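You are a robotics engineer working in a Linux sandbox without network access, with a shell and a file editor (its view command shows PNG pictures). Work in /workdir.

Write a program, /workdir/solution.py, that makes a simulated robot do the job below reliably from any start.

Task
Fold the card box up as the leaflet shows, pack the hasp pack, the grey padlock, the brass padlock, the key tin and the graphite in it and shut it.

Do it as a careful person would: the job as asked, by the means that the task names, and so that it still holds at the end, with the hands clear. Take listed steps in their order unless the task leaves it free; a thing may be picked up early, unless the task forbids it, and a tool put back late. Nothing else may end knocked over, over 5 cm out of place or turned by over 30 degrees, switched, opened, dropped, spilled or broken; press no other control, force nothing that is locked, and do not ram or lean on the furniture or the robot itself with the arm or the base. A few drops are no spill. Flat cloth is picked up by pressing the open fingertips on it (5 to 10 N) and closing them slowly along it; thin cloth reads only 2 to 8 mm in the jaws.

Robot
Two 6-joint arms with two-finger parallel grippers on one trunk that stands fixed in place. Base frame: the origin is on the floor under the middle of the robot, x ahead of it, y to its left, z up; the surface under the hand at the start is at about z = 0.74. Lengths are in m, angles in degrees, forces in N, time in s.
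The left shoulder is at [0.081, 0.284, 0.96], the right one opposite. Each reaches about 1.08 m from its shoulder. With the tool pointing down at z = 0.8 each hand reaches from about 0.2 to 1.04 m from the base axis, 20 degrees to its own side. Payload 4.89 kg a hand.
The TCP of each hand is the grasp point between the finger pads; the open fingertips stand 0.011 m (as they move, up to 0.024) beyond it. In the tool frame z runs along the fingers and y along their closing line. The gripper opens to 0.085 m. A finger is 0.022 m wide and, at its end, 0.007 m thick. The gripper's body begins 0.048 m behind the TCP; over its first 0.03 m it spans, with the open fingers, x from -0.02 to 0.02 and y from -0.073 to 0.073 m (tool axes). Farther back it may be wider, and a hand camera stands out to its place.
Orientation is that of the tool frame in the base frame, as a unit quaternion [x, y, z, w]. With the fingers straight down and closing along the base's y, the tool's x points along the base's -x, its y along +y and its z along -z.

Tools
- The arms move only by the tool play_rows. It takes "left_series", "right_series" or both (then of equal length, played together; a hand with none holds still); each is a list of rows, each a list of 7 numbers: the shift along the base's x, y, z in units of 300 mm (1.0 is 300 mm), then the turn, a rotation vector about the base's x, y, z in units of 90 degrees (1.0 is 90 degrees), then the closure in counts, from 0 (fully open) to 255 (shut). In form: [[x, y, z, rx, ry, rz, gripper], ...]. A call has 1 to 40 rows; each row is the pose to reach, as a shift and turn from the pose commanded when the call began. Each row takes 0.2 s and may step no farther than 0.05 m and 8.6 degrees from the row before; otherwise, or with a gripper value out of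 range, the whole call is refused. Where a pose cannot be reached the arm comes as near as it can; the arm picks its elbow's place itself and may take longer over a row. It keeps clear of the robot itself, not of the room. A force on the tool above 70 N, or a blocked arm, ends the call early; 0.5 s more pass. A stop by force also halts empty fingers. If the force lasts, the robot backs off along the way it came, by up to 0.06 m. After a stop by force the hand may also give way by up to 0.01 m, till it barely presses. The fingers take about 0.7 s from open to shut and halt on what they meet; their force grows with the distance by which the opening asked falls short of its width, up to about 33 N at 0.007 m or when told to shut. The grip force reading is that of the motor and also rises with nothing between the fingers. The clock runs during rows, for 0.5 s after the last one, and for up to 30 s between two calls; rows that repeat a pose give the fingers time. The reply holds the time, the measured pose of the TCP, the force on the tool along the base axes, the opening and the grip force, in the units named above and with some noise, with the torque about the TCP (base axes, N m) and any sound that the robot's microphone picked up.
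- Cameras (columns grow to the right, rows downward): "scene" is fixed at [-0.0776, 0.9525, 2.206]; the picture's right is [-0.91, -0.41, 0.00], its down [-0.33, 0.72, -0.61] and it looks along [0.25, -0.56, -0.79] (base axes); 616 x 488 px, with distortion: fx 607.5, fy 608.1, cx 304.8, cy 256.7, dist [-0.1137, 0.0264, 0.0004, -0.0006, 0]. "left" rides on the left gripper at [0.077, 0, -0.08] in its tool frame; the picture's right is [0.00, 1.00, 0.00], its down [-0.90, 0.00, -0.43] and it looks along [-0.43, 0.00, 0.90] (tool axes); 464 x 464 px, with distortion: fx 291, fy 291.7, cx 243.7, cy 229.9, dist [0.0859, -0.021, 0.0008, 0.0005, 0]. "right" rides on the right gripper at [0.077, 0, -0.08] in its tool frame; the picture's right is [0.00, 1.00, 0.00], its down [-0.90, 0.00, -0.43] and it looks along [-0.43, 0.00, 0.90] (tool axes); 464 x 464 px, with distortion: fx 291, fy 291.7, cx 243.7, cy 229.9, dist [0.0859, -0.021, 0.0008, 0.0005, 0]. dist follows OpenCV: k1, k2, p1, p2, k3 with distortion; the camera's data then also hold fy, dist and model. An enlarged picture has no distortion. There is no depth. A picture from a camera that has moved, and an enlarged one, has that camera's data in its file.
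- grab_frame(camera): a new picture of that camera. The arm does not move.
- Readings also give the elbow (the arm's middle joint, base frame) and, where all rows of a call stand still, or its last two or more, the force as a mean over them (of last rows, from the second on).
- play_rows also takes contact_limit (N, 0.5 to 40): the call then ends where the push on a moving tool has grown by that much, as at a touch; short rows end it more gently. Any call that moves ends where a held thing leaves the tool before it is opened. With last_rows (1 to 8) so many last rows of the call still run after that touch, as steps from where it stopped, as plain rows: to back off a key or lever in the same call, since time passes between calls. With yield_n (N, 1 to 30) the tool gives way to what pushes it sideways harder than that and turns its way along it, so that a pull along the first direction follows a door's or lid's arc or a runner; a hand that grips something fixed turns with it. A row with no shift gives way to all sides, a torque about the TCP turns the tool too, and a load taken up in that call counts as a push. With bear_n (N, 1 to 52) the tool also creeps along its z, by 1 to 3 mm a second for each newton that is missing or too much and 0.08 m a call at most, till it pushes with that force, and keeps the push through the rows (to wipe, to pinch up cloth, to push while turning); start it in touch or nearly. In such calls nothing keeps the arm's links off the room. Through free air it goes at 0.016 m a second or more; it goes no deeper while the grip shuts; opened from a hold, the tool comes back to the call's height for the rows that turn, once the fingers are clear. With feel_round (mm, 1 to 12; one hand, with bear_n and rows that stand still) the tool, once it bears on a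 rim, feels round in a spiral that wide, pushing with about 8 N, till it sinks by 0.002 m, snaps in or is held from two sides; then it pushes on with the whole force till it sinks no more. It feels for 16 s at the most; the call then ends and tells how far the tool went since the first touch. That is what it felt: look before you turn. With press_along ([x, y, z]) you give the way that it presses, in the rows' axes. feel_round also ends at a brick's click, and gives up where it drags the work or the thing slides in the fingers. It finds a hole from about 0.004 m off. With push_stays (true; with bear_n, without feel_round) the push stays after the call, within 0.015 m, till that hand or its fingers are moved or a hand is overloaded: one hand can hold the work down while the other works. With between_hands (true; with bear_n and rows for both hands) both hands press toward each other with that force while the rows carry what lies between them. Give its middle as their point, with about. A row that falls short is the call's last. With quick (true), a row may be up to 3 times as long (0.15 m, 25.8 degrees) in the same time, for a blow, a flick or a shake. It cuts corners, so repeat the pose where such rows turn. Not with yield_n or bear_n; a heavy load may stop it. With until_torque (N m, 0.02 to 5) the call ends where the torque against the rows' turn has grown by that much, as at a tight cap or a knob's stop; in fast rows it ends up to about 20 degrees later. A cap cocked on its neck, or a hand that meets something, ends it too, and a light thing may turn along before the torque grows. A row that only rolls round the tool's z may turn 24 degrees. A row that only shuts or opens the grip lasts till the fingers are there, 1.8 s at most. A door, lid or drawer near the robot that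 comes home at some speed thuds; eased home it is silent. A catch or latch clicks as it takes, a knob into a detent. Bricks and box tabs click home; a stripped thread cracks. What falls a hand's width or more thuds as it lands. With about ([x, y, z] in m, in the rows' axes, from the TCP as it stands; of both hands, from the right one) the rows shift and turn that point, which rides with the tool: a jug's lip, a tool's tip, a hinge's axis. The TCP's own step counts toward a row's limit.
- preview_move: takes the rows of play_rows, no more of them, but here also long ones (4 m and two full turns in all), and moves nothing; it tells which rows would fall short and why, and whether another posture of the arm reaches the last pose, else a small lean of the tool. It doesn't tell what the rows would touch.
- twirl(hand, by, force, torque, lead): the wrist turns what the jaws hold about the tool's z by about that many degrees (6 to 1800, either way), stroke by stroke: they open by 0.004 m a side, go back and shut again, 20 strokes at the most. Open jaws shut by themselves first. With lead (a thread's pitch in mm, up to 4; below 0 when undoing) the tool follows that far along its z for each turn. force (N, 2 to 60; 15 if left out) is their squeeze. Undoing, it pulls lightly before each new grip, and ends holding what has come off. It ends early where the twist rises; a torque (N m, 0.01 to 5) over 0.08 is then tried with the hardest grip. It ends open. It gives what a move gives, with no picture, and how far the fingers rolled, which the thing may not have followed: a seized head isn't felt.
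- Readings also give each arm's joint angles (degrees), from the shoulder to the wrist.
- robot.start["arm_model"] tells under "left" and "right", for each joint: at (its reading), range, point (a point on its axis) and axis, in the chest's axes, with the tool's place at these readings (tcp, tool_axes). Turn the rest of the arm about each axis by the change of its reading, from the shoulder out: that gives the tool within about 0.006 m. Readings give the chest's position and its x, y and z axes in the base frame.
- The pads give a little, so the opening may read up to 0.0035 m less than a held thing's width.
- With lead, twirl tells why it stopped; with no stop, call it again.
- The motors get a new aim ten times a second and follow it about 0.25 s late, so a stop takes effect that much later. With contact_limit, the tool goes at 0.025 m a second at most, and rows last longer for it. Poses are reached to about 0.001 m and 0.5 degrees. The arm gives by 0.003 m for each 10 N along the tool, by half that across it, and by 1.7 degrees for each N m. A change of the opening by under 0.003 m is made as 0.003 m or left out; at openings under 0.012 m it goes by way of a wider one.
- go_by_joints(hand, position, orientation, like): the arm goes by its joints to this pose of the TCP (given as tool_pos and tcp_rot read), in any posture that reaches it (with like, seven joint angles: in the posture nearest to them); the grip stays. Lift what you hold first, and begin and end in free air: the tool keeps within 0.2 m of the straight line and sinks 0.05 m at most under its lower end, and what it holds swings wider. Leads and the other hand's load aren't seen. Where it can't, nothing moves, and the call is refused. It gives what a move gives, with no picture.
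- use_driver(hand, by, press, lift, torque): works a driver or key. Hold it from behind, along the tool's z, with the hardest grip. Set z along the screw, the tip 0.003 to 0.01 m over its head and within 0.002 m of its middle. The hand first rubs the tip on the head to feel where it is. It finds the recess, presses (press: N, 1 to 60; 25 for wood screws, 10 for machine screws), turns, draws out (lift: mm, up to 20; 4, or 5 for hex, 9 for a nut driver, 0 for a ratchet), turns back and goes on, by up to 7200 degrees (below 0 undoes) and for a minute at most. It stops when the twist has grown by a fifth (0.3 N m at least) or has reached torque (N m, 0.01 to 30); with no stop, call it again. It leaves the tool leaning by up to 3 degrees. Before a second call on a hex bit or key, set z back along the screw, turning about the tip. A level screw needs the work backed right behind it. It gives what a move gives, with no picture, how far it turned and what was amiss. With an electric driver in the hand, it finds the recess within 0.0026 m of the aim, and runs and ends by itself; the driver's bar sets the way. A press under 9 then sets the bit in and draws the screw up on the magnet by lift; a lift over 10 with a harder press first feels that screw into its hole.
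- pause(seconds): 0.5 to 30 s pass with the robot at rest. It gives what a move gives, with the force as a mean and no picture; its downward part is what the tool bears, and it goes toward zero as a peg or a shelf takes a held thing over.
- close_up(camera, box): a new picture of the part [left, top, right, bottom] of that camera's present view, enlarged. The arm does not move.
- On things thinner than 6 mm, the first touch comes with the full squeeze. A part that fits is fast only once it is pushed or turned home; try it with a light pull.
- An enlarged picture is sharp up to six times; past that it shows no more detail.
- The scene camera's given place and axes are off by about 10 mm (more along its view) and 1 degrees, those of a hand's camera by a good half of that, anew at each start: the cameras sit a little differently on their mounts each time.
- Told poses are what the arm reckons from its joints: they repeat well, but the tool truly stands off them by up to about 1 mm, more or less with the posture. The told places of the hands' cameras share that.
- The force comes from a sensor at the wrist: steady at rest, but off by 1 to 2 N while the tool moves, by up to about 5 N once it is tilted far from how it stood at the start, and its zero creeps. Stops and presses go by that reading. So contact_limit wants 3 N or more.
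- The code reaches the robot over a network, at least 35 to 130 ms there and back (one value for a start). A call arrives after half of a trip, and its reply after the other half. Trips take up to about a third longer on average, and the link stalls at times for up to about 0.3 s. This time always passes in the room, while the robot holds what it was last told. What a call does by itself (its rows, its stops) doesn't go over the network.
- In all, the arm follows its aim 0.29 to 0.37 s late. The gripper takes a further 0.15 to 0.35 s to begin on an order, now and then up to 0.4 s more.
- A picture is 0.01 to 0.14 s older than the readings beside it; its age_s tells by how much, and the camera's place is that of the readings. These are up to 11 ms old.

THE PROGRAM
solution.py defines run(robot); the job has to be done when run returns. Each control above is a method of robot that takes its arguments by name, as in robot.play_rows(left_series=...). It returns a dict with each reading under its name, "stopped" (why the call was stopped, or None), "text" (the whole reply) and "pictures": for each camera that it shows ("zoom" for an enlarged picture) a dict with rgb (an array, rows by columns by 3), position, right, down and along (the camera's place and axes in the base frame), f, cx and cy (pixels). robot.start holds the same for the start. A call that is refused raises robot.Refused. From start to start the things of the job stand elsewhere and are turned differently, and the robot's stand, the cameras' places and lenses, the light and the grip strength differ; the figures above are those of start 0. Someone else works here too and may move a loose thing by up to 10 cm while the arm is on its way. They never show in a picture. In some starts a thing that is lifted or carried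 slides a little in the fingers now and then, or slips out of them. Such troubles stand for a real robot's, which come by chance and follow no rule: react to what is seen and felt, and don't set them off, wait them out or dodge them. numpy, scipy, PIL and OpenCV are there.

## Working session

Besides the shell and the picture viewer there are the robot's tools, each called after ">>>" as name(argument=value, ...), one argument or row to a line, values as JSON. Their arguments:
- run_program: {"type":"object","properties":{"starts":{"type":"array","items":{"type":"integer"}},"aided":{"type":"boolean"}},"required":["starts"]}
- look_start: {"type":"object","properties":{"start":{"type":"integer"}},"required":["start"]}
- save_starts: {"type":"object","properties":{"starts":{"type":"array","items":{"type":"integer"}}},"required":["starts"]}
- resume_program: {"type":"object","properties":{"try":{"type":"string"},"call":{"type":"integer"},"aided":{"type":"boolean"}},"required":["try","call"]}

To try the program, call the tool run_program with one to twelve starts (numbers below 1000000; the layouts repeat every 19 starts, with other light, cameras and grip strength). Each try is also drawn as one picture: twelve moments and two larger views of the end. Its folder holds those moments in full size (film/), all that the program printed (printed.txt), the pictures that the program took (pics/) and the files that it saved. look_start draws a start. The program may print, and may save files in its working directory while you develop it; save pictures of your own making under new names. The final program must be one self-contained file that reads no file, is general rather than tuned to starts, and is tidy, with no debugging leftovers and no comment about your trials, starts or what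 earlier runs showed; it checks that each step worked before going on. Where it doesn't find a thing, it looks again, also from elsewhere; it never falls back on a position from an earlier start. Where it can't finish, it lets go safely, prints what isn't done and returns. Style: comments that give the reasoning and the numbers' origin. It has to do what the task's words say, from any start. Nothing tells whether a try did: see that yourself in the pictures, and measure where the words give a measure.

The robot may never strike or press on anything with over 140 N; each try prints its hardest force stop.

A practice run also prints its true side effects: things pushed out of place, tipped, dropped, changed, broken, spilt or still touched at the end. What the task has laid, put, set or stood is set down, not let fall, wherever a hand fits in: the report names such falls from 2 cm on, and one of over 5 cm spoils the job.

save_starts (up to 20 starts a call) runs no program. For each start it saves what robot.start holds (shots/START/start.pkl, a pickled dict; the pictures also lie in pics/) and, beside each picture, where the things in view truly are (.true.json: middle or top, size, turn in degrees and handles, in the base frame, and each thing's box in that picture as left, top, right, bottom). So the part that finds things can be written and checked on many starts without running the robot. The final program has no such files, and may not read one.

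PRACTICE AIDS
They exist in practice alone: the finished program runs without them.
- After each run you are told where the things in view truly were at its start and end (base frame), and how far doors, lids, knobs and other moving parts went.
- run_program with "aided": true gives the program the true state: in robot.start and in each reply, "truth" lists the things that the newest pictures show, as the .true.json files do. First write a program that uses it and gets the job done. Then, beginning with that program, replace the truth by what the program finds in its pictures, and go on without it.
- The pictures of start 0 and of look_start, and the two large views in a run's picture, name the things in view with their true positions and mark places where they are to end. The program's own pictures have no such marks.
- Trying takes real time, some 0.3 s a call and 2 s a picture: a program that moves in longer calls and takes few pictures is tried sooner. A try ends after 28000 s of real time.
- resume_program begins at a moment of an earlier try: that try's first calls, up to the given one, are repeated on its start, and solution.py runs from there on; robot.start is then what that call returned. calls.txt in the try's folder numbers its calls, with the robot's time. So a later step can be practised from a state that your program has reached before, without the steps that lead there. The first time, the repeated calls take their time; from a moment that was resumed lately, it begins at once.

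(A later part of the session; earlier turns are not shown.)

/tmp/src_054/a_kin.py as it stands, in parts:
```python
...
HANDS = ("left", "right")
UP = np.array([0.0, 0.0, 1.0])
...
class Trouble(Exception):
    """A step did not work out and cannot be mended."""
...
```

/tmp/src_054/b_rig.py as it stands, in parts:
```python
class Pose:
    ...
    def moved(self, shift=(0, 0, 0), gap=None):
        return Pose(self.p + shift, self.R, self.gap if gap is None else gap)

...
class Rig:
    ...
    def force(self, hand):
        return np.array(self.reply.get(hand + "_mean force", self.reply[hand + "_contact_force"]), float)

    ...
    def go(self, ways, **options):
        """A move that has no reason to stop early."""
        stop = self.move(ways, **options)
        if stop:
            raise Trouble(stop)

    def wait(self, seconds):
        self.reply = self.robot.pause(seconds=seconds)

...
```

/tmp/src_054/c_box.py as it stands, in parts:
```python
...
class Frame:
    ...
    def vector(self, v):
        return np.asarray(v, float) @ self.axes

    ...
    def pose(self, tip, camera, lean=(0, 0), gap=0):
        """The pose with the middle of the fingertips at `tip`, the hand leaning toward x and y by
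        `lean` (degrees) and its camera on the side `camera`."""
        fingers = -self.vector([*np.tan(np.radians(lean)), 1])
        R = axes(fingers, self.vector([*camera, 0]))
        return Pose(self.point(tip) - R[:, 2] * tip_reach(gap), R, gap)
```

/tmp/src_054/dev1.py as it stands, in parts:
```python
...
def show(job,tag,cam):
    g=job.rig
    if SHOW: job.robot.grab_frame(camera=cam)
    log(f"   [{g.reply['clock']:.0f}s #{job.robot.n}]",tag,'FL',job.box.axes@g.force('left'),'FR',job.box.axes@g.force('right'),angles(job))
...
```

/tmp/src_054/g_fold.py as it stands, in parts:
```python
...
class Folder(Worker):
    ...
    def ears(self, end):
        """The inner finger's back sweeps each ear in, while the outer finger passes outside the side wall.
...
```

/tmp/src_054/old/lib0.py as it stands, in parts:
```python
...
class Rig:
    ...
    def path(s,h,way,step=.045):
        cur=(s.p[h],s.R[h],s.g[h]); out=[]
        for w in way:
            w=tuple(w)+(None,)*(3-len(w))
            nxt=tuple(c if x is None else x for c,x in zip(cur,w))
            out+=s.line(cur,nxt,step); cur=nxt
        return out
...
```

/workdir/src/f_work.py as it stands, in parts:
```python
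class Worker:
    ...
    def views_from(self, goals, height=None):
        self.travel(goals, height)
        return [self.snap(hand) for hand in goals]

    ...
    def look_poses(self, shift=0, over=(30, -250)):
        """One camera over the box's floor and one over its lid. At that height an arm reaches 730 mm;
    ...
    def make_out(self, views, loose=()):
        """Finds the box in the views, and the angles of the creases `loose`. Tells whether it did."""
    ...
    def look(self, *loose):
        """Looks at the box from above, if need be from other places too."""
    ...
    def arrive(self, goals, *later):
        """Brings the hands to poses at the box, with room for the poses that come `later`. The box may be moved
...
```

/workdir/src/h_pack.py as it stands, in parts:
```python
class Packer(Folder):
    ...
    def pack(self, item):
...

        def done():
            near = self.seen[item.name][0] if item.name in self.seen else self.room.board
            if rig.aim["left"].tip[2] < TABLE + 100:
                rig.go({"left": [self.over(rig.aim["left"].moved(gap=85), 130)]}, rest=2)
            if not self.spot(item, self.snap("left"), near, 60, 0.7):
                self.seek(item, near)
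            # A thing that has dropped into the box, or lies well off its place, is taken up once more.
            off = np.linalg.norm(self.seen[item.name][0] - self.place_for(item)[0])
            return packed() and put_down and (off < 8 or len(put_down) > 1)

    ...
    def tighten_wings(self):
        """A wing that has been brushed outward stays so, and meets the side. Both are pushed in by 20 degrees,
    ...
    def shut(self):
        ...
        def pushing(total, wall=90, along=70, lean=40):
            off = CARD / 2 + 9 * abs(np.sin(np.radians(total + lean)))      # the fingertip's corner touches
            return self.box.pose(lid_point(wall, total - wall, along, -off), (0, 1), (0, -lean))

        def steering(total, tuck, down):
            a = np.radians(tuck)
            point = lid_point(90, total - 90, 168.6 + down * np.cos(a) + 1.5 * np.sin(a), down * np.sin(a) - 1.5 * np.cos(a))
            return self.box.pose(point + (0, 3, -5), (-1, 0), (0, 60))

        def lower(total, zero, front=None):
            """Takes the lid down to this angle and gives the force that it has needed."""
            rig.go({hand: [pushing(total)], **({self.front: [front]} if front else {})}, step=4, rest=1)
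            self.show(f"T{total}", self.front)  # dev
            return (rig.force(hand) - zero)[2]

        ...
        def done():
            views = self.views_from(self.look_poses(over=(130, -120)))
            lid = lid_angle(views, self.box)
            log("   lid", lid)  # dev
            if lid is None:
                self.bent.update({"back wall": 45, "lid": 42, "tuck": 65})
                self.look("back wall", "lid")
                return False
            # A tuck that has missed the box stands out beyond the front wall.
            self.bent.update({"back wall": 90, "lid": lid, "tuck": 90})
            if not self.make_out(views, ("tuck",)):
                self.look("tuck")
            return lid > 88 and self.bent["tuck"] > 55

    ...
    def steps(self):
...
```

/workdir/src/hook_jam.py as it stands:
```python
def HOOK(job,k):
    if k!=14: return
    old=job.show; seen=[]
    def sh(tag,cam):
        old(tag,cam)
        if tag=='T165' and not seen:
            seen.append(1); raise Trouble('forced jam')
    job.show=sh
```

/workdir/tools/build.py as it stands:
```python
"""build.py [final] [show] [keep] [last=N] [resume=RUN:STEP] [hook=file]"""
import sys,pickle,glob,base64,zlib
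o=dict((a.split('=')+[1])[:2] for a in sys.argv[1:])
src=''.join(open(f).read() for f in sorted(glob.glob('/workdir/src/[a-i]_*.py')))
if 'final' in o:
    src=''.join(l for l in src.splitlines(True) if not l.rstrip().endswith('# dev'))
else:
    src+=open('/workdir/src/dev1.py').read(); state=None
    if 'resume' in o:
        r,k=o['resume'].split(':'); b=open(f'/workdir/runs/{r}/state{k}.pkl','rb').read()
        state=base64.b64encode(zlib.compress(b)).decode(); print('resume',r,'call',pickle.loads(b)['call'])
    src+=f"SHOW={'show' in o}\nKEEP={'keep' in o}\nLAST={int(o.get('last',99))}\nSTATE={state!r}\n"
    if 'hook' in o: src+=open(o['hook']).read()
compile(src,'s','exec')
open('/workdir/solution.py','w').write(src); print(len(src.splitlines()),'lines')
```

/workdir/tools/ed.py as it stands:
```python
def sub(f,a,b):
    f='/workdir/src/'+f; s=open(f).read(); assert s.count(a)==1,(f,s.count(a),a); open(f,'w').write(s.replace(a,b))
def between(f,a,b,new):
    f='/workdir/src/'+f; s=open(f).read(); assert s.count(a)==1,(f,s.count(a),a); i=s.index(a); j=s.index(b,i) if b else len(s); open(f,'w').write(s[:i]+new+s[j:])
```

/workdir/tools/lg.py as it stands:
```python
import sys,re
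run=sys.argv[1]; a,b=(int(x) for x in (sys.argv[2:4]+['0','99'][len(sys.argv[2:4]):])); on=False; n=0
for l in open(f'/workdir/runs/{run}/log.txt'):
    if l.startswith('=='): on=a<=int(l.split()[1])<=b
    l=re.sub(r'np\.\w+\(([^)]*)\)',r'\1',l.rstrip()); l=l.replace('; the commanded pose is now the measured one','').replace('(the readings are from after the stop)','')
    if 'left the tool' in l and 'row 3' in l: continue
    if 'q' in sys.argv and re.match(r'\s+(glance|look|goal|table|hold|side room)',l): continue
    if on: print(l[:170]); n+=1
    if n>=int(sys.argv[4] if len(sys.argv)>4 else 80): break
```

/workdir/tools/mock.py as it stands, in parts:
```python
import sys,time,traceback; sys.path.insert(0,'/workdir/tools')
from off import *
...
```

>>> resume_program(
  try="054_start14",
  call=418,
  aided=true,
)

```text
start 14: the program ran to its end; ended at 1134 s after 183 calls; force stops 0; side effects: none; picture: runs/059_start14/film.png
truly, at the start (base frame, m): card box middle [0.425, -0.21, 0.741], turned -7.0 degrees; hasp pack middle [0.577, 0.237, 0.76], turned 83.0 degrees; card box inside top [0.425, -0.208, 0.743], turned -7.0 degrees; grey padlock middle [0.671, 0.304, 0.76], turned 83.0 degrees; brass padlock middle [0.662, 0.216, 0.759], turned 83.0 degrees; key tin middle [0.556, 0.343, 0.76], turned 83.0 degrees; graphite middle [0.508, 0.253, 0.76], turned 83.0 degrees; box leaflet middle [0.721, -0.2, 0.873], turned -87.0 degrees; card box right back ear middle [0.565, -0.114, 0.741], turned to 0.0 degrees (shut 90.0, open 0.0); card box right side middle [0.55, -0.226, 0.741], turned to 0.0 degrees (shut 90.0, open 0.0); card box right lid wing middle [0.569, -0.001, 0.741], turned to 0.0 degrees (shut 90.0,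 open 0.0); card box right front ear middle [0.535, -0.34, 0.741], turned to -0.0 degrees (shut 90.0, open 0.0); card box back wall middle [0.44, -0.097, 0.741], turned to -0.0 degrees (shut 90.0, open 0.0); shed set board middle [0.593, 0.273, 0.745], turned 83.0 degrees; card box lid middle [0.454, 0.011, 0.741], turned to 0.0 degrees (shut 90.0, open 0.0); card box front wall middle [0.411, -0.323, 0.741], turned to -0.0 degrees (shut 90.0, open 0.0)
truly, at the end (base frame, m): card box middle [0.431, -0.283, 0.741], turned 2.0 degrees; hasp pack middle [0.389, -0.32, 0.752], turned 2.0 degrees; card box lid flap middle [0.434, -0.359, 0.81], turned to 88.6 degrees (shut 90.0, open 0.0); card box lid middle [0.431, -0.273, 0.81], turned to 80.5 degrees (shut 90.0, open 0.0); card box wall top middle [0.434, -0.369, 0.79], turned to 93.1 degrees (shut 90.0, open 0.0); card box right lid wing middle [0.527, -0.278, 0.792], turned to 93.7 degrees (shut 90.0, open 0.0); card box back wall middle [0.429, -0.192, 0.766], turned to 86.2 degrees (shut 90.0, open 0.0); card box front wall middle [0.434, -0.373, 0.766], turned to 89.4 degrees (shut 90.0, open 0.0); card box right side middle [0.533, -0.28, 0.766], turned to 89.6 degrees (shut 90.0, open 0.0); box leaflet middle [0.721, -0.2, 0.873], turned -87.0 degrees; card box left lid wing middle [0.335, -0.283, 0.792], turned to 93.4 degrees (shut 90.0, open 0.0); card box left side middle [0.33, -0.286, 0.766], turned to 89.6 degrees (shut 90.0, open 0.0)
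truly, parts that move: card box right back ear turns from 90 (shut) to 0 (open) degrees: 0 at the start, 0 to 90 on the way, 89.3 at the end; card box right side turns from 90 (shut) to 0 (open) degrees: 0 at the start, 0 to 89.6 on the way, 89.6 at the end; card box right lid wing turns from 90 (shut) to 0 (open) degrees: 0 at the start, 0 to 111.8 on the way, 93.7 at the end; card box right front ear turns from 90 (shut) to 0 (open) degrees: -0 at the start, -0 to 89.6 on the way, 89.6 at the end; card box back wall turns from 90 (shut) to 0 (open) degrees: -0 at the start, -0 to 90.5 on the way, 86.2 at the end; card box lid turns from 90 (shut) to 0 (open) degrees: 0 at the start, -1.3 to 80.9 on the way, 80.5 at the end; card box front wall turns from 90 (shut) to 0 (open) degrees: -0 at the start, -0 to 89.4 on the way, 89.4 at the end; card box wall top turns from 90 (shut) to 0 (open) degrees: 93.2 at the start, 93.1 to 93.2 on the way, 93.1 at the end
```

```bash
cd /workdir && python3 tools/lg.py 059_start14 14 14 70
```

```text
== 14 shut the lid #419 845s real 1
   glance -2963.0 [ -1329. -10397. -19902.]
   [867s #427] T158 FL [-1.7 -2.8  3.2] FR [0.5 0.  3.9] lid=67 tuck=42 bw=90 llw=94 lbe=90 rlw=89 rbe=90 wt=93 ls=90
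   [872s #429] tuck 119 FL [-2.  -5.2  4.8] FR [-0.2  4.9  3.7] tuck=96 lid=73 fw=89 iw=86 bw=85 lfe=90 rfe=90
   [874s #431] T165 FL [-2.  -4.8  7. ] FR [0.3 4.3 2.1] lid=77
Starting the step again: forced jam
   likeness 0.26 98.0
   lid None
   look [(226, 0.94)] {'back wall': 42, 'lid': 47}
   [890s #441] true at [ 0.1 -2.2] 0.4 tuck=50 lid=44 rs=90 rbe=86
   glance -4373.0 [ -3120. -16397. -28907.]
   [904s #448] wings 98 FL [-3.1  0.1 -0.5] FR [ 2.9 -0.6 -0.2] llw=115 rlw=112 lbe=86 bw=46
   [906s #450] wings 130 FL [-0.8  0.4 -0.7] FR [ 0.  -0.3 -0.1] llw=94 rlw=95
   glance -4743.0 [  1800.  -4626. -16287.]
   look [(228, 0.95)] {}
   [915s #456] true at [ 0.5 -1.6] 0.2
   glance -4772.0 [  1087.  -5289. -17512.]
   look [(226, 0.94)] {}
   [923s #462] true at [ 0.5 -1.5] 0.2
   [939s #467] T158 FL [-1.1 -1.9  2.5] FR [0.4 0.2 4.1] lid=71 bw=88 lbe=89 rbe=89
   [944s #469] tuck 119 FL [-2.6 -3.3  4.2] FR [-0.7  4.8  4.1] tuck=93 lid=74 bw=85
   [946s #471] T165 FL [-3.3 -3.1  6.7] FR [0.3 5.5 3.2] tuck=90 lid=79
   [947s #473] T168 FL [-3.1 -4.2  7.6] FR [0.8 4.  6.5] lid=80
   [949s #475] T171 FL [-4.5 -6.7 13.9] FR [0.5 5.2 8.8]
   [954s #478] T158 FL [-2.  -1.   1.2] FR [ 0.3 -0.1  2.9] tuck=89
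   [959s #480] tuck 126 FL [-1.7 -0.6  0.7] FR [0.2 3.7 7.3]
   [961s #482] T165 FL [-1.9 -1.1  1.8] FR [0.2 1.8 5. ]
   [962s #484] T168 FL [-3.4 -4.7  7.6] FR [0.4 1.4 4.7]
   [964s #486] T171 FL [-3.8 -7.5 13.6] FR [1.4 2.7 5.4] bw=87
   [969s #489] T158 FL [-2.1 -0.9  1.2] FR [ 0.1 -0.2  3. ]
   [974s #491] tuck 133 FL [-2.1 -0.5  1. ] FR [0.2 3.3 5.9]
   [976s #493] T165 FL [-1.5 -1.9  3.9] FR [0.1 2.7 6.6]
   [977s #495] T168 FL [-3.6 -5.5 10.4] FR [-1.   2.5  5.9]
   [979s #497] T171 FL [-3.8 -7.4 16. ] FR [0.6 3.3 6.3]
   [984s #500] T158 FL [-2.  -0.9  0.9] FR [0.4 0.4 2.9]
Starting the step again: the lid jams
   likeness 0.93 76.0
   lid 76.0
   look [(322, 0.75), (323, 0.75)] {'tuck': 121}
   [997s #507] true at [0.1 2.4] 0.2
   glance -5641.0 [ -1210. -11935. -22031.]
   [1008s #514] T158 FL [-2.4 -1.   1.8] FR [0.3 0.3 3.3]
   [1013s #516] tuck 119 FL [-1.8 -1.3  1.3] FR [0.  4.1 5.6]
   [1015s #518] T165 FL [-2.5 -1.4  2.4] FR [-0.5  4.1  7.7]
   [1016s #520] T168 FL [-4.1 -5.1  7.5] FR [1.1 4.1 6.3]
   [1017s #522] T171 FL [-5.  -6.1 14.1] FR [0.  4.3 7.9]
   [1023s #525] T158 FL [-1.8 -0.1  1.2] FR [0.3 0.8 2.9]
   [1028s #527] tuck 126 FL [-1.8 -0.6  1.1] FR [-0.1  3.4  5.6]
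   [1030s #529] T165 FL [-1.4 -1.6  3.3] FR [1.2 3.4 7.1]
   [1031s #531] T168 FL [-3.5 -4.9 10.3] FR [1.  3.9 7.3]
   [1032s #533] T171 FL [-3.2 -8.1 14.6] FR [0.9 5.4 7.8]
   [1038s #536] T158 FL [-1.8 -0.7  1.2] FR [0.2 0.3 3.1]
   [1043s #538] tuck 133 FL [-1.6 -0.4  1.2] FR [0.8 3.1 5.5]
   [1044s #540] T165 FL [-2.5 -2.   4. ] FR [0.7 3.7 7.2]
   [1046s #542] T168 FL [-4.4 -5.5 10.3] FR [0.6 2.6 6.4]
   [1047s #544] T171 FL [-3.9 -7.8 16.9] FR [0.6 2.9 6.3]
   [1053s #547] T158 FL [-1.5 -0.3  1.1] FR [-0.1  0.6  3. ]
Starting the step again: the lid jams
   likeness 0.94 76.0
   lid 76.0
   look [(333, 0.77), (332, 0.76)] {'tuck': 126}
   [1065s #554] true at [0.3 2.8] 0.1
   glance -5458.0 [ -1391. -12568. -22746.]
   [1076s #561] T158 FL [-1.8 -0.9  1.7] FR [-0.1  0.2  3. ]
   [1081s #563] tuck 119 FL [-1.8 -1.1  1.4] FR [-0.6  5.   8.8]
   [1083s #565] T165 FL [-1.9 -1.1  1.5] FR [0.2 1.  4.1]
   [1084s #567] T168 FL [-4.5 -2.4  7.4] FR [-0.3  0.9  4.1]
   [1086s #569] T171 FL [-4.9 -6.4 13.3] FR [0.5 2.4 5.7]
   [1091s #572] T158 FL [-1.7 -0.8  1. ] FR [0.1 0.  2.7]
   [1096s #574] tuck 126 FL [-2.  -0.7  0.7] FR [0.6 3.5 5.8]
```

```bash
cd /workdir && python3 - <<'EOF'
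import sys; sys.path.insert(0,'/workdir/tools')
from ed import *
between('h_pack.py','''        def lower(total, zero, front=None):''','''        def done():
            views = self.views_from(self.look_poses(over''','''        def borne():
            return sum(rig.force(either)[2] for either in HANDS)

        def lower(total, finger=None):
            """Takes the lid to this angle, with the front finger at that pose. Gives the force on both hands."""
            rig.go({hand: [pushing(total)], **({self.front: [finger]} if finger else {})}, step=4, rest=1)
            self.show(f"T{total}", self.front)  # dev
            return borne()

        def act(attempt):
            wall, lid = self.bent["back wall"], self.bent.get("lid", 0)
            if attempt and lid < 60:
                with contextlib.suppress(Trouble):
                    self.tighten_wings()
            # The wall has to be upright when the wings dip in, at 137 degrees, or they land on the back ears.
            # A fresh lid crease is stiff enough to carry the wall along, with the long lever of the lid's far end.
            # Once it has been bent, the finger has to stick to one place and drag the wall by friction.
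            if lid < 15:
                along, way = 195, ((35, 35, 150, 55), (45, 45, 150, 55), (55, 55, 140, 55), (75, 70, 120, 55),
                                   (95, 85, 100, 55), (115, 90, 85, 50), (130, 90, 78, 45), (145, 90, 72, 42))
            else:
                along, way = 64, ((110, 70, 64, 50), (130, 84, 66, 45), (145, 90, 68, 42))
            self.arrive({hand: pushing(min(wall + lid, 158) - 14, wall - 14, along, 55), self.front: steering(158, 5, 70)},
                        {hand: pushing(170), self.front: steering(169, 122, 17)})
            # With nothing in its way the lid goes down under 6 N. A flap that lands on a wall makes it 12 N and more.
            jammed = borne() + 9
            rig.go({hand: [pushing(*a) for a in way if a[0] > wall + lid] + [pushing(152)]}, step=12)
            self.bent.update({"back wall": 90, "lid": 70})
            if lower(158) > jammed:
                raise Trouble("the wings do not go in")
            # The finger comes from above, so that it cannot get under the tuck's edge, and then keeps its place on it.
            sweep_in = ((5, 47), (22, 25), (51, 24), (82, 22), (110, 22))
            rig.go({self.front: [steering(max(wall + lid, 158), *a) for a in sweep_in]}, step=5)
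            # The tuck clears the wall from 98 degrees on, and as box and arms give, it lags by up to 25. Bent far
            # past that it would no longer spring out hard enough to hold the lid, so it is asked for in steps.
            for tuck in (122, 130, 138, 146):
                self.show(f"tuck {tuck}", self.front)  # dev
                lower(158, steering(158, tuck, 22))
                if all(lower(total + 2, steering(total, tuck, down)) < jammed for total, down in ((163, 20), (166, 18), (169, 17))):
                    break
            else:
                raise Trouble("the tuck does not go in")
            rig.go({self.front: [rig.aim[self.front].moved(self.box.vector((0, 30, 10)))]}, step=8)
            if lower(176) > jammed + 3:
                raise Trouble("the lid jams")
            lower(181)
            if lower(184) < jammed - 2:
                lower(186)
            rig.wait(8)
            rig.go({hand: [rig.aim[hand].moved(UP * 80)]}, step=8)
            self.bent.update({"lid": 91, "tuck": 90})

''')
sub('h_pack.py','''            if not self.make_out(views, ("tuck",)):
                self.look("tuck")
''','''            if not self.make_out(views, ("tuck",)):
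                self.look("tuck")
''')
EOF
python3 tools/build.py show resume=054_start14:14 hook=src/hook_jam.py
```

```text
resume 054_start14 call 418
1857 lines
```

>>> resume_program(
  try="054_start14",
  call=418,
  aided=true,
)

```text
start 14: the program ran to its end; ended at 1073 s after 148 calls; force stops 0; side effects: none; picture: runs/060_start14/film.png
truly, at the start (base frame, m): card box middle [0.425, -0.21, 0.741], turned -7.0 degrees; hasp pack middle [0.577, 0.237, 0.76], turned 83.0 degrees; card box inside top [0.425, -0.208, 0.743], turned -7.0 degrees; grey padlock middle [0.671, 0.304, 0.76], turned 83.0 degrees; brass padlock middle [0.662, 0.216, 0.759], turned 83.0 degrees; key tin middle [0.556, 0.343, 0.76], turned 83.0 degrees; graphite middle [0.508, 0.253, 0.76], turned 83.0 degrees; box leaflet middle [0.721, -0.2, 0.873], turned -87.0 degrees; card box right back ear middle [0.565, -0.114, 0.741], turned to 0.0 degrees (shut 90.0, open 0.0); card box right side middle [0.55, -0.226, 0.741], turned to 0.0 degrees (shut 90.0, open 0.0); card box right lid wing middle [0.569, -0.001, 0.741], turned to 0.0 degrees (shut 90.0, open 0.0); card box right front ear middle [0.535, -0.34, 0.741], turned to -0.0 degrees (shut 90.0, open 0.0); card box back wall middle [0.44, -0.097, 0.741], turned to -0.0 degrees (shut 90.0, open 0.0); shed set board middle [0.593, 0.273, 0.745], turned 83.0 degrees; card box lid middle [0.454, 0.011, 0.741], turned to 0.0 degrees (shut 90.0, open 0.0); card box front wall middle [0.411, -0.323, 0.741], turned to -0.0 degrees (shut 90.0, open 0.0)
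truly, at the end (base frame, m): card box middle [0.426, -0.367, 0.741], turned -3.0 degrees; hasp pack middle [0.381, -0.398, 0.752], turned -3.0 degrees; card box inside top [0.426, -0.365, 0.743], turned -3.0 degrees; grey padlock middle [0.376, -0.324, 0.752], turned -3.0 degrees; brass padlock middle [0.436, -0.331, 0.751], turned -3.0 degrees; key tin middle [0.475, -0.41, 0.752], turned -100.0 degrees; graphite middle [0.487, -0.335, 0.752], turned -93.0 degrees; card box lid flap middle [0.429, -0.308, 0.955], turned to 32.3 degrees (shut 90.0, open 0.0); card box right lid wing middle [0.526, -0.294, 0.859], turned to 93.2 degrees (shut 90.0, open 0.0); card box lid middle [0.431, -0.27, 0.861], turned to 54.4 degrees (shut 90.0, open 0.0); box leaflet middle [0.721, -0.2, 0.873], turned -87.0 degrees; card box left lid wing middle [0.334, -0.284, 0.859], turned to 92.6 degrees (shut 90.0, open 0.0); card box right back ear middle [0.504, -0.283, 0.766], turned to 86.8 degrees (shut 90.0, open 0.0); card box right side middle [0.527, -0.372, 0.766], turned to 89.6 degrees (shut 90.0, open 0.0); card box back wall middle [0.431, -0.262, 0.761], turned to 51.5 degrees (shut 90.0, open 0.0); shed set board middle [0.593, 0.273, 0.745], turned 83.0 degrees
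truly, parts that move: card box right back ear turns from 90 (shut) to 0 (open) degrees: 0 at the start, 0 to 96.1 on the way, 86.8 at the end; card box right side turns from 90 (shut) to 0 (open) degrees: 0 at the start, 0 to 89.6 on the way, 89.6 at the end; card box right lid wing turns from 90 (shut) to 0 (open) degrees: 0 at the start, 0 to 112.2 on the way, 93.2 at the end; card box right front ear turns from 90 (shut) to 0 (open) degrees: -0 at the start, -0 to 89.6 on the way, 89.6 at the end; card box back wall turns from 90 (shut) to 0 (open) degrees: -0 at the start, -0 to 90.5 on the way, 51.5 at the end; card box lid turns from 90 (shut) to 0 (open) degrees: 0 at the start, -1.3 to 88.4 on the way, 54.4 at the end; card box front wall turns from 90 (shut) to 0 (open) degrees: -0 at the start, -0 to 89.4 on the way, 89.4 at the end; card box wall top turns from 90 (shut) to 0 (open) degrees: 93.2 at the start, 93.1 to 93.2 on the way, 93.1 at the end
```

```bash
cd /workdir && python3 tools/lg.py 060_start14 14 14 70
```

```text
== 14 shut the lid #419 845s real 1
   glance -2949.0 [ -1288. -10224. -19898.]
   [867s #427] T158 FL [-1.3 -2.6  3.2] FR [ 0.1 -0.4  4. ] lid=67 tuck=42 bw=90 llw=94 lbe=90 rlw=89 rbe=90 wt=93 ls=90
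   [872s #429] tuck 122 FL [-1.8 -4.1  3.9] FR [0.5 4.4 3.9] tuck=88 lid=73 fw=89 iw=86 bw=85 lfe=90 rfe=90
   [873s #431] T158 FL [-2.  -5.2  5.6] FR [-1.8  5.1  3.2] tuck=98
   [875s #433] T165 FL [-2.9 -5.2  7.6] FR [0.3 4.2 3. ] lid=77
Starting the step again: forced jam
   likeness 0.26 98.0
   lid None
   look [(225, 0.95)] {'back wall': 43, 'lid': 46}
   [891s #443] true at [ 0.5 -2.1] 0.2 tuck=53 lid=44 rs=90 rbe=86
   glance -4584.0 [ -3130. -16579. -28822.]
   [905s #450] wings 98 FL [-3.1 -0.  -0.7] FR [ 2.6 -0.8 -0.7] rlw=112 llw=116 lbe=86 bw=46
   [907s #452] wings 130 FL [-1.  -0.3 -0.7] FR [-0.3 -0.5 -0.4] llw=94 rlw=95
   glance -4843.0 [  1263.  -4558. -16524.]
   look [(223, 0.93)] {}
   [916s #458] true at [ 0.8 -1.9] -0.1
   glance -4838.0 [   990.  -5490. -17490.]
   look [(225, 0.94)] {}
   [925s #464] true at [ 1.  -2.2] -0.1
   [941s #469] T158 FL [-1.1 -1.3  3.1] FR [ 0.  -0.4  3.3] lid=71 bw=88 lbe=90 rbe=90
   [946s #471] tuck 122 FL [-2.4 -2.8  3.4] FR [1.9 4.2 4.1] tuck=84 lid=74 bw=85
   [947s #473] T158 FL [-2.2 -4.1  4.6] FR [1.3 5.  3.4] tuck=93
   [949s #475] T165 FL [-2.6 -4.9  5.9] FR [-0.1  4.9  3.3] tuck=91 lid=79
   [950s #477] T168 FL [-3.2 -5.   8. ] FR [-0.   3.5  7.2] tuck=89
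   [950s #478] tuck 130 FL [-3.2 -5.   8. ] FR [-0.   3.5  7.2]
   [952s #480] T158 FL [-1.9 -1.9  3.1] FR [0.5 3.2 3.6] tuck=75 lid=76
   [954s #482] T165 FL [-1.6 -1.1  1.3] FR [ 0.5 -0.1  4.5] tuck=56 lid=83
   [956s #484] T168 FL [-1.5 -1.2  1.8] FR [-0.3 -0.   3.9] bw=87
   [957s #486] T171 FL [-1.7 -0.9  1.9] FR [-0.   0.7  4.6] tuck=53 lid=86
   [960s #489] T176 FL [-1.8 -0.4  6.6] FR [ 0.2 -0.2  2.9] tuck=40 bw=88
   [961s #491] T181 FL [-3.1 -1.  12.3] FR [ 0.2 -0.3  3. ] lid=88 tuck=25
   [963s #493] T184 FL [-4.3 -2.1 17.2] FR [ 0.2 -0.3  2.7] tuck=20
   likeness 0.2 93.5
   lid None
   look [(248, 0.95)] {'back wall': 49, 'lid': 58}
   [980s #501] true at [ 0.7 -2.2] -0.2 tuck=32 lid=55 rbe=87
   !! room 3
   glance -5162.0 [ -2713. -14536. -25727.]
   !! room 2
   [992s #507] wings 98 FL [-16.4   0.7  -0.2] FR [15.5 -0.5 -1.7] rlw=104 llw=104 lbe=87 bw=52
   !! room 3
   [994s #509] wings 130 FL [-1.3  0.5 -1. ] FR [-0.2 -0.  -0.5] llw=94 rlw=95
   !! room 3
   glance -2538.0 [  1235.  -4874. -16489.]
   look [(247, 0.96)] {}
   [1003s #515] true at [ 0.8 -2. ] 0.1
   glance -2712.0 [  1078.  -5230. -16993.]
   look [(244, 0.95)] {}
   [1011s #521] true at [ 0.8 -2. ] 0.1
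   [1026s #526] T158 FL [-1.5 -2.5  5. ] FR [-0.2 -0.1  3.6] lid=60 bw=65 lbe=93 rbe=93
   [1030s #528] tuck 122 FL [-1.7 -1.8  4.8] FR [0.4 0.2 3.6]
   [1032s #530] T158 FL [-1.4 -2.3  4.5] FR [0.4 0.7 3.5]
   [1034s #532] T165 FL [-2.5 -6.5 13.4] FR [0.4 0.6 3.7] lbe=96 rbe=96
   [1034s #533] tuck 130 FL [-2.5 -6.5 13.4] FR [0.4 0.6 3.7]
   [1036s #535] T158 FL [-1.4 -1.3  1.4] FR [0.3 0.1 2.9] lbe=88 rbe=88
   [1037s #537] T165 FL [-3.3 -6.  11.7] FR [-0.2 -0.2  3.4] bw=67 lbe=91 rbe=91
   [1037s #538] tuck 138 FL [-3.3 -6.  11.7] FR [-0.2 -0.2  3.4]
   [1039s #540] T158 FL [-1.9 -1.   1.3] FR [0.2 0.  3.2] lbe=88 rbe=88
   [1041s #542] T165 FL [-2.7 -5.8 11.7] FR [0.3 0.4 3.3] lbe=90 rbe=91
   [1041s #543] tuck 146 FL [-2.7 -5.8 11.7] FR [0.3 0.4 3.3]
   [1043s #545] T158 FL [-1.5 -1.2  1.2] FR [ 0.2 -0.1  3.1] lbe=88 rbe=88
   [1045s #547] T165 FL [-2.9 -6.2 11.4] FR [0.4 0.1 3.9] lbe=91 rbe=91 llw=93
Starting the step again: the tuck does not go in
   likeness 0.15 93.5
   lid None
   look [(95, 0.31), (57, 1.0)] {'back wall': 177, 'lid': -70}
   look [(184, 0.55), (36, 0.52)] {'back wall': 103, 'lid': 4}
   look [(29, 0.13), (2, 0.09)] {'back wall': 110, 'lid': 41}
   look [(59, 0.43), (111, 0.47)] {'back wall': 93, 'lid': -46}
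```

```bash
cd /workdir && python3 - <<'EOF'
import sys; sys.path.insert(0,'/workdir/tools')
from ed import *
between('h_pack.py','''            # The finger comes from above, so that''','''            rig.go({self.front: [rig.aim[self.front].moved(self.box.vector((0, 30, 10)))]}, step=8)''','''            # The finger comes from above, so that it cannot get under the tuck's edge. It then works up toward the
            # crease, which keeps the lid against the back finger; without that grip the push would slide the box.
            rig.go({self.front: [steering(max(wall + lid, 158), *a) for a in ((5, 47), (29, 31), (57, 30), (85, 26))]}, step=5)
            # The tuck clears the wall from 98 degrees on, and as box and arms give, it lags by up to 20. Bent far
            # past that it would no longer spring out hard enough to hold the lid, so it is asked for in steps.
            for tuck in (117, 124, 131, 138):
                lower(158, steering(158, 85, 26))
                lower(158, steering(158, tuck, 22))
                if all(lower(total + 2, steering(total, tuck, down)) < jammed for total, down in ((163, 20), (166, 18), (169, 17))):
                    break
            else:
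                raise Trouble("the tuck does not go in")
''')
sub('h_pack.py','if attempt and lid < 60:','if attempt and wall + lid < 95:')
sub('h_pack.py','steering(169, 122, 17)','steering(169, 117, 17)')
EOF
python3 tools/build.py show resume=054_start14:14 hook=src/hook_jam.py
```

```text
resume 054_start14 call 418
1857 lines
```

>>> resume_program(
  try="054_start14",
  call=418,
  aided=true,
)

```text
start 14: the program ran to its end; ended at 975 s after 77 calls; force stops 0; side effects: none; picture: runs/061_start14/film.png
truly, at the start (base frame, m): card box middle [0.425, -0.21, 0.741], turned -7.0 degrees; hasp pack middle [0.577, 0.237, 0.76], turned 83.0 degrees; card box inside top [0.425, -0.208, 0.743], turned -7.0 degrees; grey padlock middle [0.671, 0.304, 0.76], turned 83.0 degrees; brass padlock middle [0.662, 0.216, 0.759], turned 83.0 degrees; key tin middle [0.556, 0.343, 0.76], turned 83.0 degrees; graphite middle [0.508, 0.253, 0.76], turned 83.0 degrees; box leaflet middle [0.721, -0.2, 0.873], turned -87.0 degrees; card box right back ear middle [0.565, -0.114, 0.741], turned to 0.0 degrees (shut 90.0, open 0.0); card box right side middle [0.55, -0.226, 0.741], turned to 0.0 degrees (shut 90.0, open 0.0); card box right lid wing middle [0.569, -0.001, 0.741], turned to 0.0 degrees (shut 90.0, open 0.0); card box right front ear middle [0.535, -0.34, 0.741], turned to -0.0 degrees (shut 90.0, open 0.0); card box back wall middle [0.44, -0.097, 0.741], turned to -0.0 degrees (shut 90.0, open 0.0); shed set board middle [0.593, 0.273, 0.745], turned 83.0 degrees; card box lid middle [0.454, 0.011, 0.741], turned to 0.0 degrees (shut 90.0, open 0.0); card box front wall middle [0.411, -0.323, 0.741], turned to -0.0 degrees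 (shut 90.0, open 0.0)
truly, at the end (base frame, m): card box inside top [0.43, -0.305, 0.743], turned 0.0 degrees; card box wall top middle [0.431, -0.392, 0.79], turned to 93.1 degrees (shut 90.0, open 0.0); card box back wall middle [0.429, -0.217, 0.766], turned to 88.4 degrees (shut 90.0, open 0.0); card box lid middle [0.43, -0.3, 0.787], turned to 93.8 degrees (shut 90.0, open 0.0); card box front wall middle [0.431, -0.396, 0.766], turned to 89.4 degrees (shut 90.0, open 0.0); card box inner wall middle [0.431, -0.389, 0.766], turned to 86.1 degrees (shut 90.0, open 0.0); card box lid flap middle [0.431, -0.384, 0.764], turned to 86.1 degrees (shut 90.0, open 0.0); card box right lid wing middle [0.526, -0.302, 0.768], turned to 94.7 degrees (shut 90.0, open 0.0); card box right side middle [0.532, -0.305, 0.766], turned to 89.5 degrees (shut 90.0, open 0.0); box leaflet middle [0.721, -0.2, 0.873], turned -87.0 degrees; card box left lid wing middle [0.335, -0.303, 0.768], turned to 94.4 degrees (shut 90.0, open 0.0); card box left side middle [0.329, -0.307, 0.766], turned to 89.5 degrees (shut 90.0, open 0.0)
truly, parts that move: card box right back ear turns from 90 (shut) to 0 (open) degrees: 0 at the start, 0 to 90 on the way, 89.5 at the end; card box right side turns from 90 (shut) to 0 (open) degrees: 0 at the start, 0 to 89.5 on the way, 89.5 at the end; card box right lid wing turns from 90 (shut) to 0 (open) degrees: 0 at the start, 0 to 111.8 on the way, 94.7 at the end; card box right front ear turns from 90 (shut) to 0 (open) degrees: -0 at the start, -0 to 89.6 on the way, 89.6 at the end; card box back wall turns from 90 (shut) to 0 (open) degrees: -0 at the start, -0 to 90.5 on the way, 88.4 at the end; card box lid turns from 90 (shut)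 to 0 (open) degrees: 0 at the start, -1.3 to 93.8 on the way, 93.8 at the end; card box front wall turns from 90 (shut) to 0 (open) degrees: -0 at the start, -0 to 89.4 on the way, 89.4 at the end; card box wall top turns from 90 (shut) to 0 (open) degrees: 93.2 at the start, 93.1 to 93.2 on the way, 93.1 at the end
```

```bash
cd /workdir && python3 tools/lg.py 061_start14 14 14 70
```

```text
== 14 shut the lid #419 845s real 1
   glance -2944.0 [ -1315. -10328. -19897.]
   [867s #427] T158 FL [-1.5 -2.9  3.4] FR [ 0.4 -0.3  3.9] lid=68 tuck=42 bw=90 llw=94 lbe=90 rlw=89 rbe=90 wt=93 ls=90
   [872s #430] T158 FL [-1.9 -3.3  3.5] FR [0.6 2.1 4. ] tuck=79 fw=89 iw=86 lfe=90 rfe=90
   [874s #432] T158 FL [-2.5 -5.9  6.8] FR [-0.4  4.6  2.9] tuck=102
   [876s #434] T165 FL [-3.8 -4.8  8.5] FR [0.7 4.3 2.2] lid=72
Starting the step again: forced jam
   likeness 0.28 98.5
   lid None
   look [(234, 0.96)] {'back wall': 42, 'lid': 43}
   [892s #444] true at [ 0.9 -2.4] 0.5 tuck=56 lid=41 rs=90 rbe=86
   glance -4605.0 [ -2835. -16229. -30958.]
   [906s #451] wings 98 FL [-2.8 -0.2 -0.6] FR [ 2.1 -0.5 -0.3] llw=115 rlw=112 lbe=86 bw=45
   [908s #453] wings 130 FL [-0.9 -0.1 -0.9] FR [-0.3 -0.2 -0.4] llw=94 rlw=95
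   glance -4981.0 [  1067.  -5295. -16914.]
   look [(230, 0.93)] {}
   [917s #459] true at [ 0.9 -2.6] 0.1
   glance -4978.0 [  1154.  -5598. -17365.]
   look [(230, 0.95)] {}
   [925s #465] true at [ 0.9 -2.3] 0.0
   [942s #470] T158 FL [-1.  -1.1  2.7] FR [0.4 0.1 4.1] lid=69 bw=90 lbe=90 rbe=90
   [947s #473] T158 FL [-2.4 -4.3  5.1] FR [0.8 2.9 3.6] tuck=80
   [949s #475] T158 FL [-2.2 -5.5  5.6] FR [0.2 4.1 2.6] tuck=99
   [950s #477] T165 FL [-2.3 -4.7  7.5] FR [0.7 4.2 2.4] tuck=101 lid=73
   [952s #479] T168 FL [-3.5 -5.1  8.3] FR [1.3 3.9 1.8] lid=76
   [953s #481] T171 FL [-2.2 -5.   8.6] FR [-0.3  3.5  2.3] tuck=98 lid=78
   [956s #484] T176 FL [-3.3 -1.8  4.3] FR [0.3 0.  3.2] lid=85 tuck=94
   [958s #486] T181 FL [-1.6 -2.2  4.7] FR [ 0.5 -0.2  3.3] lid=91 tuck=89
   [959s #488] T184 FL [-1.1 -2.4  6.1] FR [ 0.6 -0.1  3.3] lid=93 tuck=87
   [960s #490] T186 FL [-2.6 -2.   9.9] FR [0.6 0.  3.5]
   likeness 0.96 93.0
   lid 93.0
   look [(313, 0.93)] {'tuck': 90}
   [975s #495] true at [ 0.1 -0.9] 0.3
DONE 975.1 198
```

```bash
cd /workdir && sed -i 's/for tuck in (117, 124, 131, 138)/for tuck in (119, 126, 133, 140)/; s/steering(169, 117, 17)/steering(169, 119, 17)/' src/h_pack.py
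OMP_NUM_THREADS=1 python3 tools/mock.py 2>&1 | grep -v "^[0-9]* clock" ; python3 tools/build.py; rm -rf /tmp/src_062; cp -r src /tmp/src_062; cat tools/sumry.py
```

```text
  find the blank: PRINT survey 170 no free way was found for the arms
1849 lines
"""sumry.py RUNPREFIX : one short report per start"""
import sys,glob,re
for d in sorted(glob.glob(f'/workdir/runs/{sys.argv[1]}_*'),key=lambda d:int(d.split('start')[1])):
    L=open(d+'/log.txt').read().splitlines(); step=''; ev=[]
    for l in L:
        if l.startswith('=='): step=l.split()[1]
        elif l.startswith('Starting'): ev.append(f'{step}:RETRY({l[25:75]})')
        elif 'goal (' in l: ev.append(f'{step}:slide')
        elif 'nudge' in l: ev.append(f'{step}:nudge')
        elif '!! short' in l: ev.append(f'{step}:short')
        elif m:=re.search(r'press (\d+) clicks [1-9]',l): ev.append(f'{step}:click{m[1]}')
        elif m:=re.search(r'rolled FL \[(.*?)\] FR \[(.*?)\]',l): ev.append(f'{step}:rolled')
        elif 'pried' in l: ev.append(f'{step}:pry')
        elif m:=re.search(r'tuck (1\d\d) FL',l): ev.append(f'{step}:t{m[1]}')
        elif l.startswith('   lid'): ev.append(l.strip())
        elif 'STOP' in l and not re.search('left the tool|as much as was asked',l): ev.append(f'{step}:STOP({l[8:90]})')
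        elif 'grip ' in l: ev.append(f'{step}:g')
    s=' '.join(ev)
    for usual in ('1:pry','1:pry','3:pry','3:rolled','5:pry','7:pry','7:pry','9:g','10:g','11:g','12:g','13:g','14:t104'): s=s.replace(usual+' ','',1)
    print(d.split('/')[-1],L[-1][:90] if L[-1].startswith('DONE') else 'FAILED@'+step+' '+[l for l in L if l.strip() and not l.startswith('   ')][-1][:100],'|',s[:int(sys.argv[2]) if len(sys.argv)>2 else 420])
```

>>> run_program(
  starts=[114,138,161,181,201,223,244,264,272,292,316,338],
  aided=true,
)

```text
start 114: the program ran to its end; ended at 801 s after 391 calls; force stops 0; side effects: none; picture: runs/062_start114/film.png
truly, at the start (base frame, m): card box middle [0.438, -0.195, 0.741], turned 169.0 degrees; hasp pack middle [0.356, 0.266, 0.76], turned 28.0 degrees; card box inside top [0.438, -0.197, 0.743], turned 169.0 degrees; grey padlock middle [0.465, 0.227, 0.76], turned 28.0 degrees; brass padlock middle [0.388, 0.184, 0.759], turned 28.0 degrees; key tin middle [0.431, 0.344, 0.76], turned 28.0 degrees; graphite middle [0.33, 0.331, 0.76], turned 28.0 degrees; box leaflet middle [0.705, -0.211, 0.873], turned -95.0 degrees; card box left front ear middle [0.584, -0.106, 0.741], turned to -0.0 degrees (shut 90.0, open 0.0); card box left side middle [0.562, -0.219, 0.741], turned to 0.0 degrees (shut 90.0, open 0.0); card box front wall middle [0.46, -0.083, 0.741], turned to -0.0 degrees (shut 90.0, open 0.0); card box wall top middle [0.466, -0.056, 0.741], turned to -0.0 degrees (shut 90.0, open 0.0); card box inner wall middle [0.471, -0.029, 0.741], turned to -0.0 degrees (shut 90.0, open 0.0); shed set board middle [0.395, 0.273, 0.745], turned 28.0 degrees; card box left back ear middle [0.54, -0.33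, 0.741], turned to 0.0 degrees (shut 90.0, open 0.0); card box back wall middle [0.417, -0.306, 0.741], turned to -0.0 degrees (shut 90.0, open 0.0)
truly, at the end (base frame, m): card box inside top [0.474, -0.144, 0.743], turned 180.0 degrees; card box wall top middle [0.475, -0.056, 0.791], turned to 89.7 degrees (shut 90.0, open 0.0); box leaflet middle [0.705, -0.211, 0.873], turned -95.0 degrees; card box back wall middle [0.474, -0.231, 0.766], turned to 90.0 degrees (shut 90.0, open 0.0); card box front wall middle [0.475, -0.053, 0.766], turned to 89.4 degrees (shut 90.0, open 0.0); card box lid middle [0.474, -0.147, 0.787], turned to 92.3 degrees (shut 90.0, open 0.0); card box inner wall middle [0.475, -0.06, 0.766], turned to 89.4 degrees (shut 90.0, open 0.0); card box lid flap middle [0.475, -0.063, 0.764], turned to 87.9 degrees (shut 90.0, open 0.0); card box left lid wing middle [0.57, -0.145, 0.768], turned to 93.8 degrees (shut 90.0, open 0.0); card box left side middle [0.576, -0.143, 0.766], turned to 89.4 degrees (shut 90.0, open 0.0); card box right lid wing middle [0.379, -0.144, 0.768], turned to 94.7 degrees (shut 90.0, open 0.0); card box right side middle [0.373, -0.141, 0.766], turned to 89.4 degrees (shut 90.0, open 0.0); shed set board middle [0.395, 0.273, 0.745], turned 28.0 degrees
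truly, parts that move: card box left front ear turns from 90 (shut) to 0 (open) degrees: -0 at the start, -27.9 to 155.1 on the way, 89.6 at the end; card box left side turns from 90 (shut) to 0 (open) degrees: 0 at the start, 0 to 146.5 on the way, 89.4 at the end; card box front wall turns from 90 (shut) to 0 (open) degrees: -0 at the start, -0 to 90.5 on the way, 89.4 at the end; card box wall top turns from 90 (shut) to 0 (open) degrees: -0 at the start, -0 to 95 on the way, 89.7 at the end; card box inner wall turns from 90 (shut) to 0 (open) degrees: -0 at the start, -0 to 122.2 on the way, 89.4 at the end; card box left back ear turns from 90 (shut) to 0 (open) degrees: 0 at the start, -27.9 to 153.9 on the way, 89.6 at the end; card box back wall turns from 90 (shut) to 0 (open) degrees: -0 at the start, -0.2 to 90.5 on the way, 90 at the end; card box left lid wing turns from 90 (shut) to 0 (open) degrees: 0 at the start, 0 to 157.3 on the way, 93.8 at the end

start 138: the program ran to its end; ended at 832 s after 415 calls; force stops 0; side effects: none; picture: runs/062_start138/film.png
truly, at the start (base frame, m): card box middle [0.56, -0.276, 0.741], turned 150.0 degrees; hasp pack middle [0.587, 0.206, 0.76], turned -99.0 degrees; card box inside top [0.559, -0.278, 0.743], turned 150.0 degrees; grey padlock middle [0.491, 0.142, 0.76], turned -99.0 degrees; brass padlock middle [0.502, 0.23, 0.759], turned -99.0 degrees; key tin middle [0.604, 0.1, 0.76], turned -99.0 degrees; graphite middle [0.655, 0.188, 0.76], turned -99.0 degrees; card box left side middle [0.669, -0.339, 0.741], turned to 0.0 degrees (shut 90.0, open 0.0); shed set board middle [0.57, 0.171, 0.745], turned -99.0 degrees; card box front wall middle [0.617, -0.178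, 0.741], turned to -0.0 degrees (shut 90.0, open 0.0); card box left front ear middle [0.727, -0.24, 0.741], turned to -0.0 degrees (shut 90.0, open 0.0); card box wall top middle [0.631, -0.154, 0.741], turned to -0.0 degrees (shut 90.0, open 0.0); card box back wall middle [0.503, -0.375, 0.741], turned to -0.0 degrees (shut 90.0, open 0.0); card box inner wall middle [0.645, -0.13, 0.741], turned to -0.0 degrees (shut 90.0, open 0.0); card box left back ear middle [0.612, -0.437, 0.741], turned to 0.0 degrees (shut 90.0, open 0.0); card box right side middle [0.451, -0.213, 0.741], turned to 0.0 degrees (shut 90.0, open 0.0)
truly, at the end (base frame, m): card box inside top [0.563, -0.143, 0.743], turned -180.0 degrees; card box wall top middle [0.562, -0.055, 0.79], turned to 92.5 degrees (shut 90.0, open 0.0); card box back wall middle [0.563, -0.23, 0.766], turned to 89.8 degrees (shut 90.0, open 0.0); card box front wall middle [0.562, -0.052, 0.766], turned to 89.4 degrees (shut 90.0, open 0.0); card box lid middle [0.563, -0.146, 0.787], turned to 92.5 degrees (shut 90.0, open 0.0); card box inner wall middle [0.562, -0.059, 0.766], turned to 86.7 degrees (shut 90.0, open 0.0); card box lid flap middle [0.562, -0.063, 0.764], turned to 87.7 degrees (shut 90.0, open 0.0); card box left lid wing middle [0.658, -0.143, 0.768], turned to 95.1 degrees (shut 90.0, open 0.0); card box left side middle [0.664, -0.141, 0.766], turned to 89.5 degrees (shut 90.0, open 0.0); card box right lid wing middle [0.467, -0.145, 0.768], turned to 94.4 degrees (shut 90.0, open 0.0); card box right side middle [0.461, -0.142, 0.766], turned to 89.5 degrees (shut 90.0, open 0.0); box leaflet middle [0.912, -0.3, 0.873], turned -76.0 degrees; shed set board middle [0.57, 0.171, 0.745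], turned -99.0 degrees
truly, parts that move: card box left side turns from 90 (shut) to 0 (open) degrees: 0 at the start, 0 to 146 on the way, 89.5 at the end; card box front wall turns from 90 (shut) to 0 (open) degrees: -0 at the start, -0 to 90.5 on the way, 89.4 at the end; card box left front ear turns from 90 (shut) to 0 (open) degrees: -0 at the start, -27.7 to 154.8 on the way, 89.6 at the end; card box wall top turns from 90 (shut) to 0 (open) degrees: -0 at the start, -0 to 95 on the way, 92.5 at the end; card box back wall turns from 90 (shut) to 0 (open) degrees: -0 at the start, -0.2 to 90.5 on the way, 89.8 at the end; card box inner wall turns from 90 (shut) to 0 (open) degrees: -0 at the start, -0 to 122 on the way, 86.7 at the end; card box left back ear turns from 90 (shut) to 0 (open) degrees: 0 at the start, -27.7 to 154.4 on the way, 89.6 at the end; card box right side turns from 90 (shut) to 0 (open) degrees: 0 at the start, 0 to 145 on the way, 89.5 at the end

start 161: the program ran to its end; ended at 559 s after 277 calls; force stops 0; side effects: none; picture: runs/062_start161/film.png
truly, at the start (base frame, m): card box middle [0.504, -0.152, 0.741], turned 163.0 degrees; hasp pack middle [0.535, 0.21, 0.76], turned -117.0 degrees; card box inside top [0.503, -0.153, 0.743], turned 163.0 degrees; grey padlock middle [0.424, 0.179, 0.76], turned -117.0 degrees; brass padlock middle [0.461, 0.259, 0.759], turned -117.0 degrees; key tin middle [0.518, 0.104, 0.76], turned -117.0 degrees; graphite middle [0.594, 0.172, 0.76], turned -117.0 degrees; card box left side middle [0.624, -0.19, 0.741], turned to 0.0 degrees (shut 90.0, open 0.0); card box back wall middle [0.47, -0.26, 0.741], turned to -0.0 degrees (shut 90.0,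 open 0.0); card box left back ear middle [0.59, -0.298, 0.741], turned to 0.0 degrees (shut 90.0, open 0.0); card box front wall middle [0.538, -0.043, 0.741], turned to -0.0 degrees (shut 90.0, open 0.0); box leaflet middle [0.786, -0.199, 0.873], turned -89.0 degrees; card box right side middle [0.384, -0.114, 0.741], turned to 0.0 degrees (shut 90.0, open 0.0); card box left front ear middle [0.659, -0.08, 0.741], turned to -0.0 degrees (shut 90.0, open 0.0); card box wall top middle [0.546, -0.017, 0.741], turned to -0.0 degrees (shut 90.0, open 0.0); card box right back ear middle [0.35, -0.222, 0.741], turned to 0.0 degrees (shut 90.0, open 0.0)
truly, at the end (base frame, m): card box middle [0.532, -0.211, 0.742], turned 177.0 degrees; hasp pack middle [0.535, 0.21, 0.76], turned -117.0 degrees; card box inside top [0.532, -0.213, 0.743], turned 177.0 degrees; grey padlock middle [0.424, 0.179, 0.76], turned -117.0 degrees; brass padlock middle [0.461, 0.259, 0.759], turned -117.0 degrees; key tin middle [0.518, 0.104, 0.76], turned -117.0 degrees; graphite middle [0.594, 0.172, 0.76], turned -117.0 degrees; card box inner wall middle [0.538, -0.117, 0.792], turned to 72.6 degrees (shut 90.0, open 0.0); card box wall top middle [0.539, -0.093, 0.784], turned to 44.0 degrees (shut 90.0, open 0.0); card box front wall middle [0.538, -0.107, 0.761], turned to 52.1 degrees (shut 90.0, open 0.0); card box left side middle [0.635, -0.217, 0.766], turned to 87.0 degrees (shut 90.0, open 0.0); box leaflet middle [0.786, -0.199, 0.873], turned -89.0 degrees; card box right front ear middle [0.464, -0.119, 0.768], turned to 84.9 degrees (shut 90.0, open 0.0); card box left lid wing middle [0.635, -0.443, 0.742], turned to 0.1 degrees (shut 90.0, open 0.0); card box left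 back ear middle [0.635, -0.33, 0.766], turned to -12.8 degrees (shut 90.0, open 0.0); card box lid middle [0.52, -0.433, 0.742], turned to -0.0 degrees (shut 90.0, open 0.0)
truly, parts that move: card box left side turns from 90 (shut) to 0 (open) degrees: 0 at the start, 0 to 146.1 on the way, 87 at the end; card box back wall turns from 90 (shut) to 0 (open) degrees: -0 at the start, -0.8 to 4.4 on the way, 4 at the end; card box left back ear turns from 90 (shut) to 0 (open) degrees: 0 at the start, -27.7 to 0.2 on the way, -12.8 at the end; card box front wall turns from 90 (shut) to 0 (open) degrees: -0 at the start, -0 to 90.6 on the way, 52.1 at the end; card box right side turns from 90 (shut) to 0 (open) degrees: 0 at the start, 0 to 145.7 on the way, 88.1 at the end; card box left front ear turns from 90 (shut) to 0 (open) degrees: -0 at the start, -27.8 to 153.8 on the way, 85 at the end; card box wall top turns from 90 (shut) to 0 (open) degrees: -0 at the start, -5.7 to 81.6 on the way, 44 at the end; card box right back ear turns from 90 (shut) to 0 (open) degrees: 0 at the start, -26.8 to 0 on the way, -12.3 at the end

start 181: the program ran to its end; ended at 932 s after 470 calls; force stops 0; side effects: none; picture: runs/062_start181/film.png
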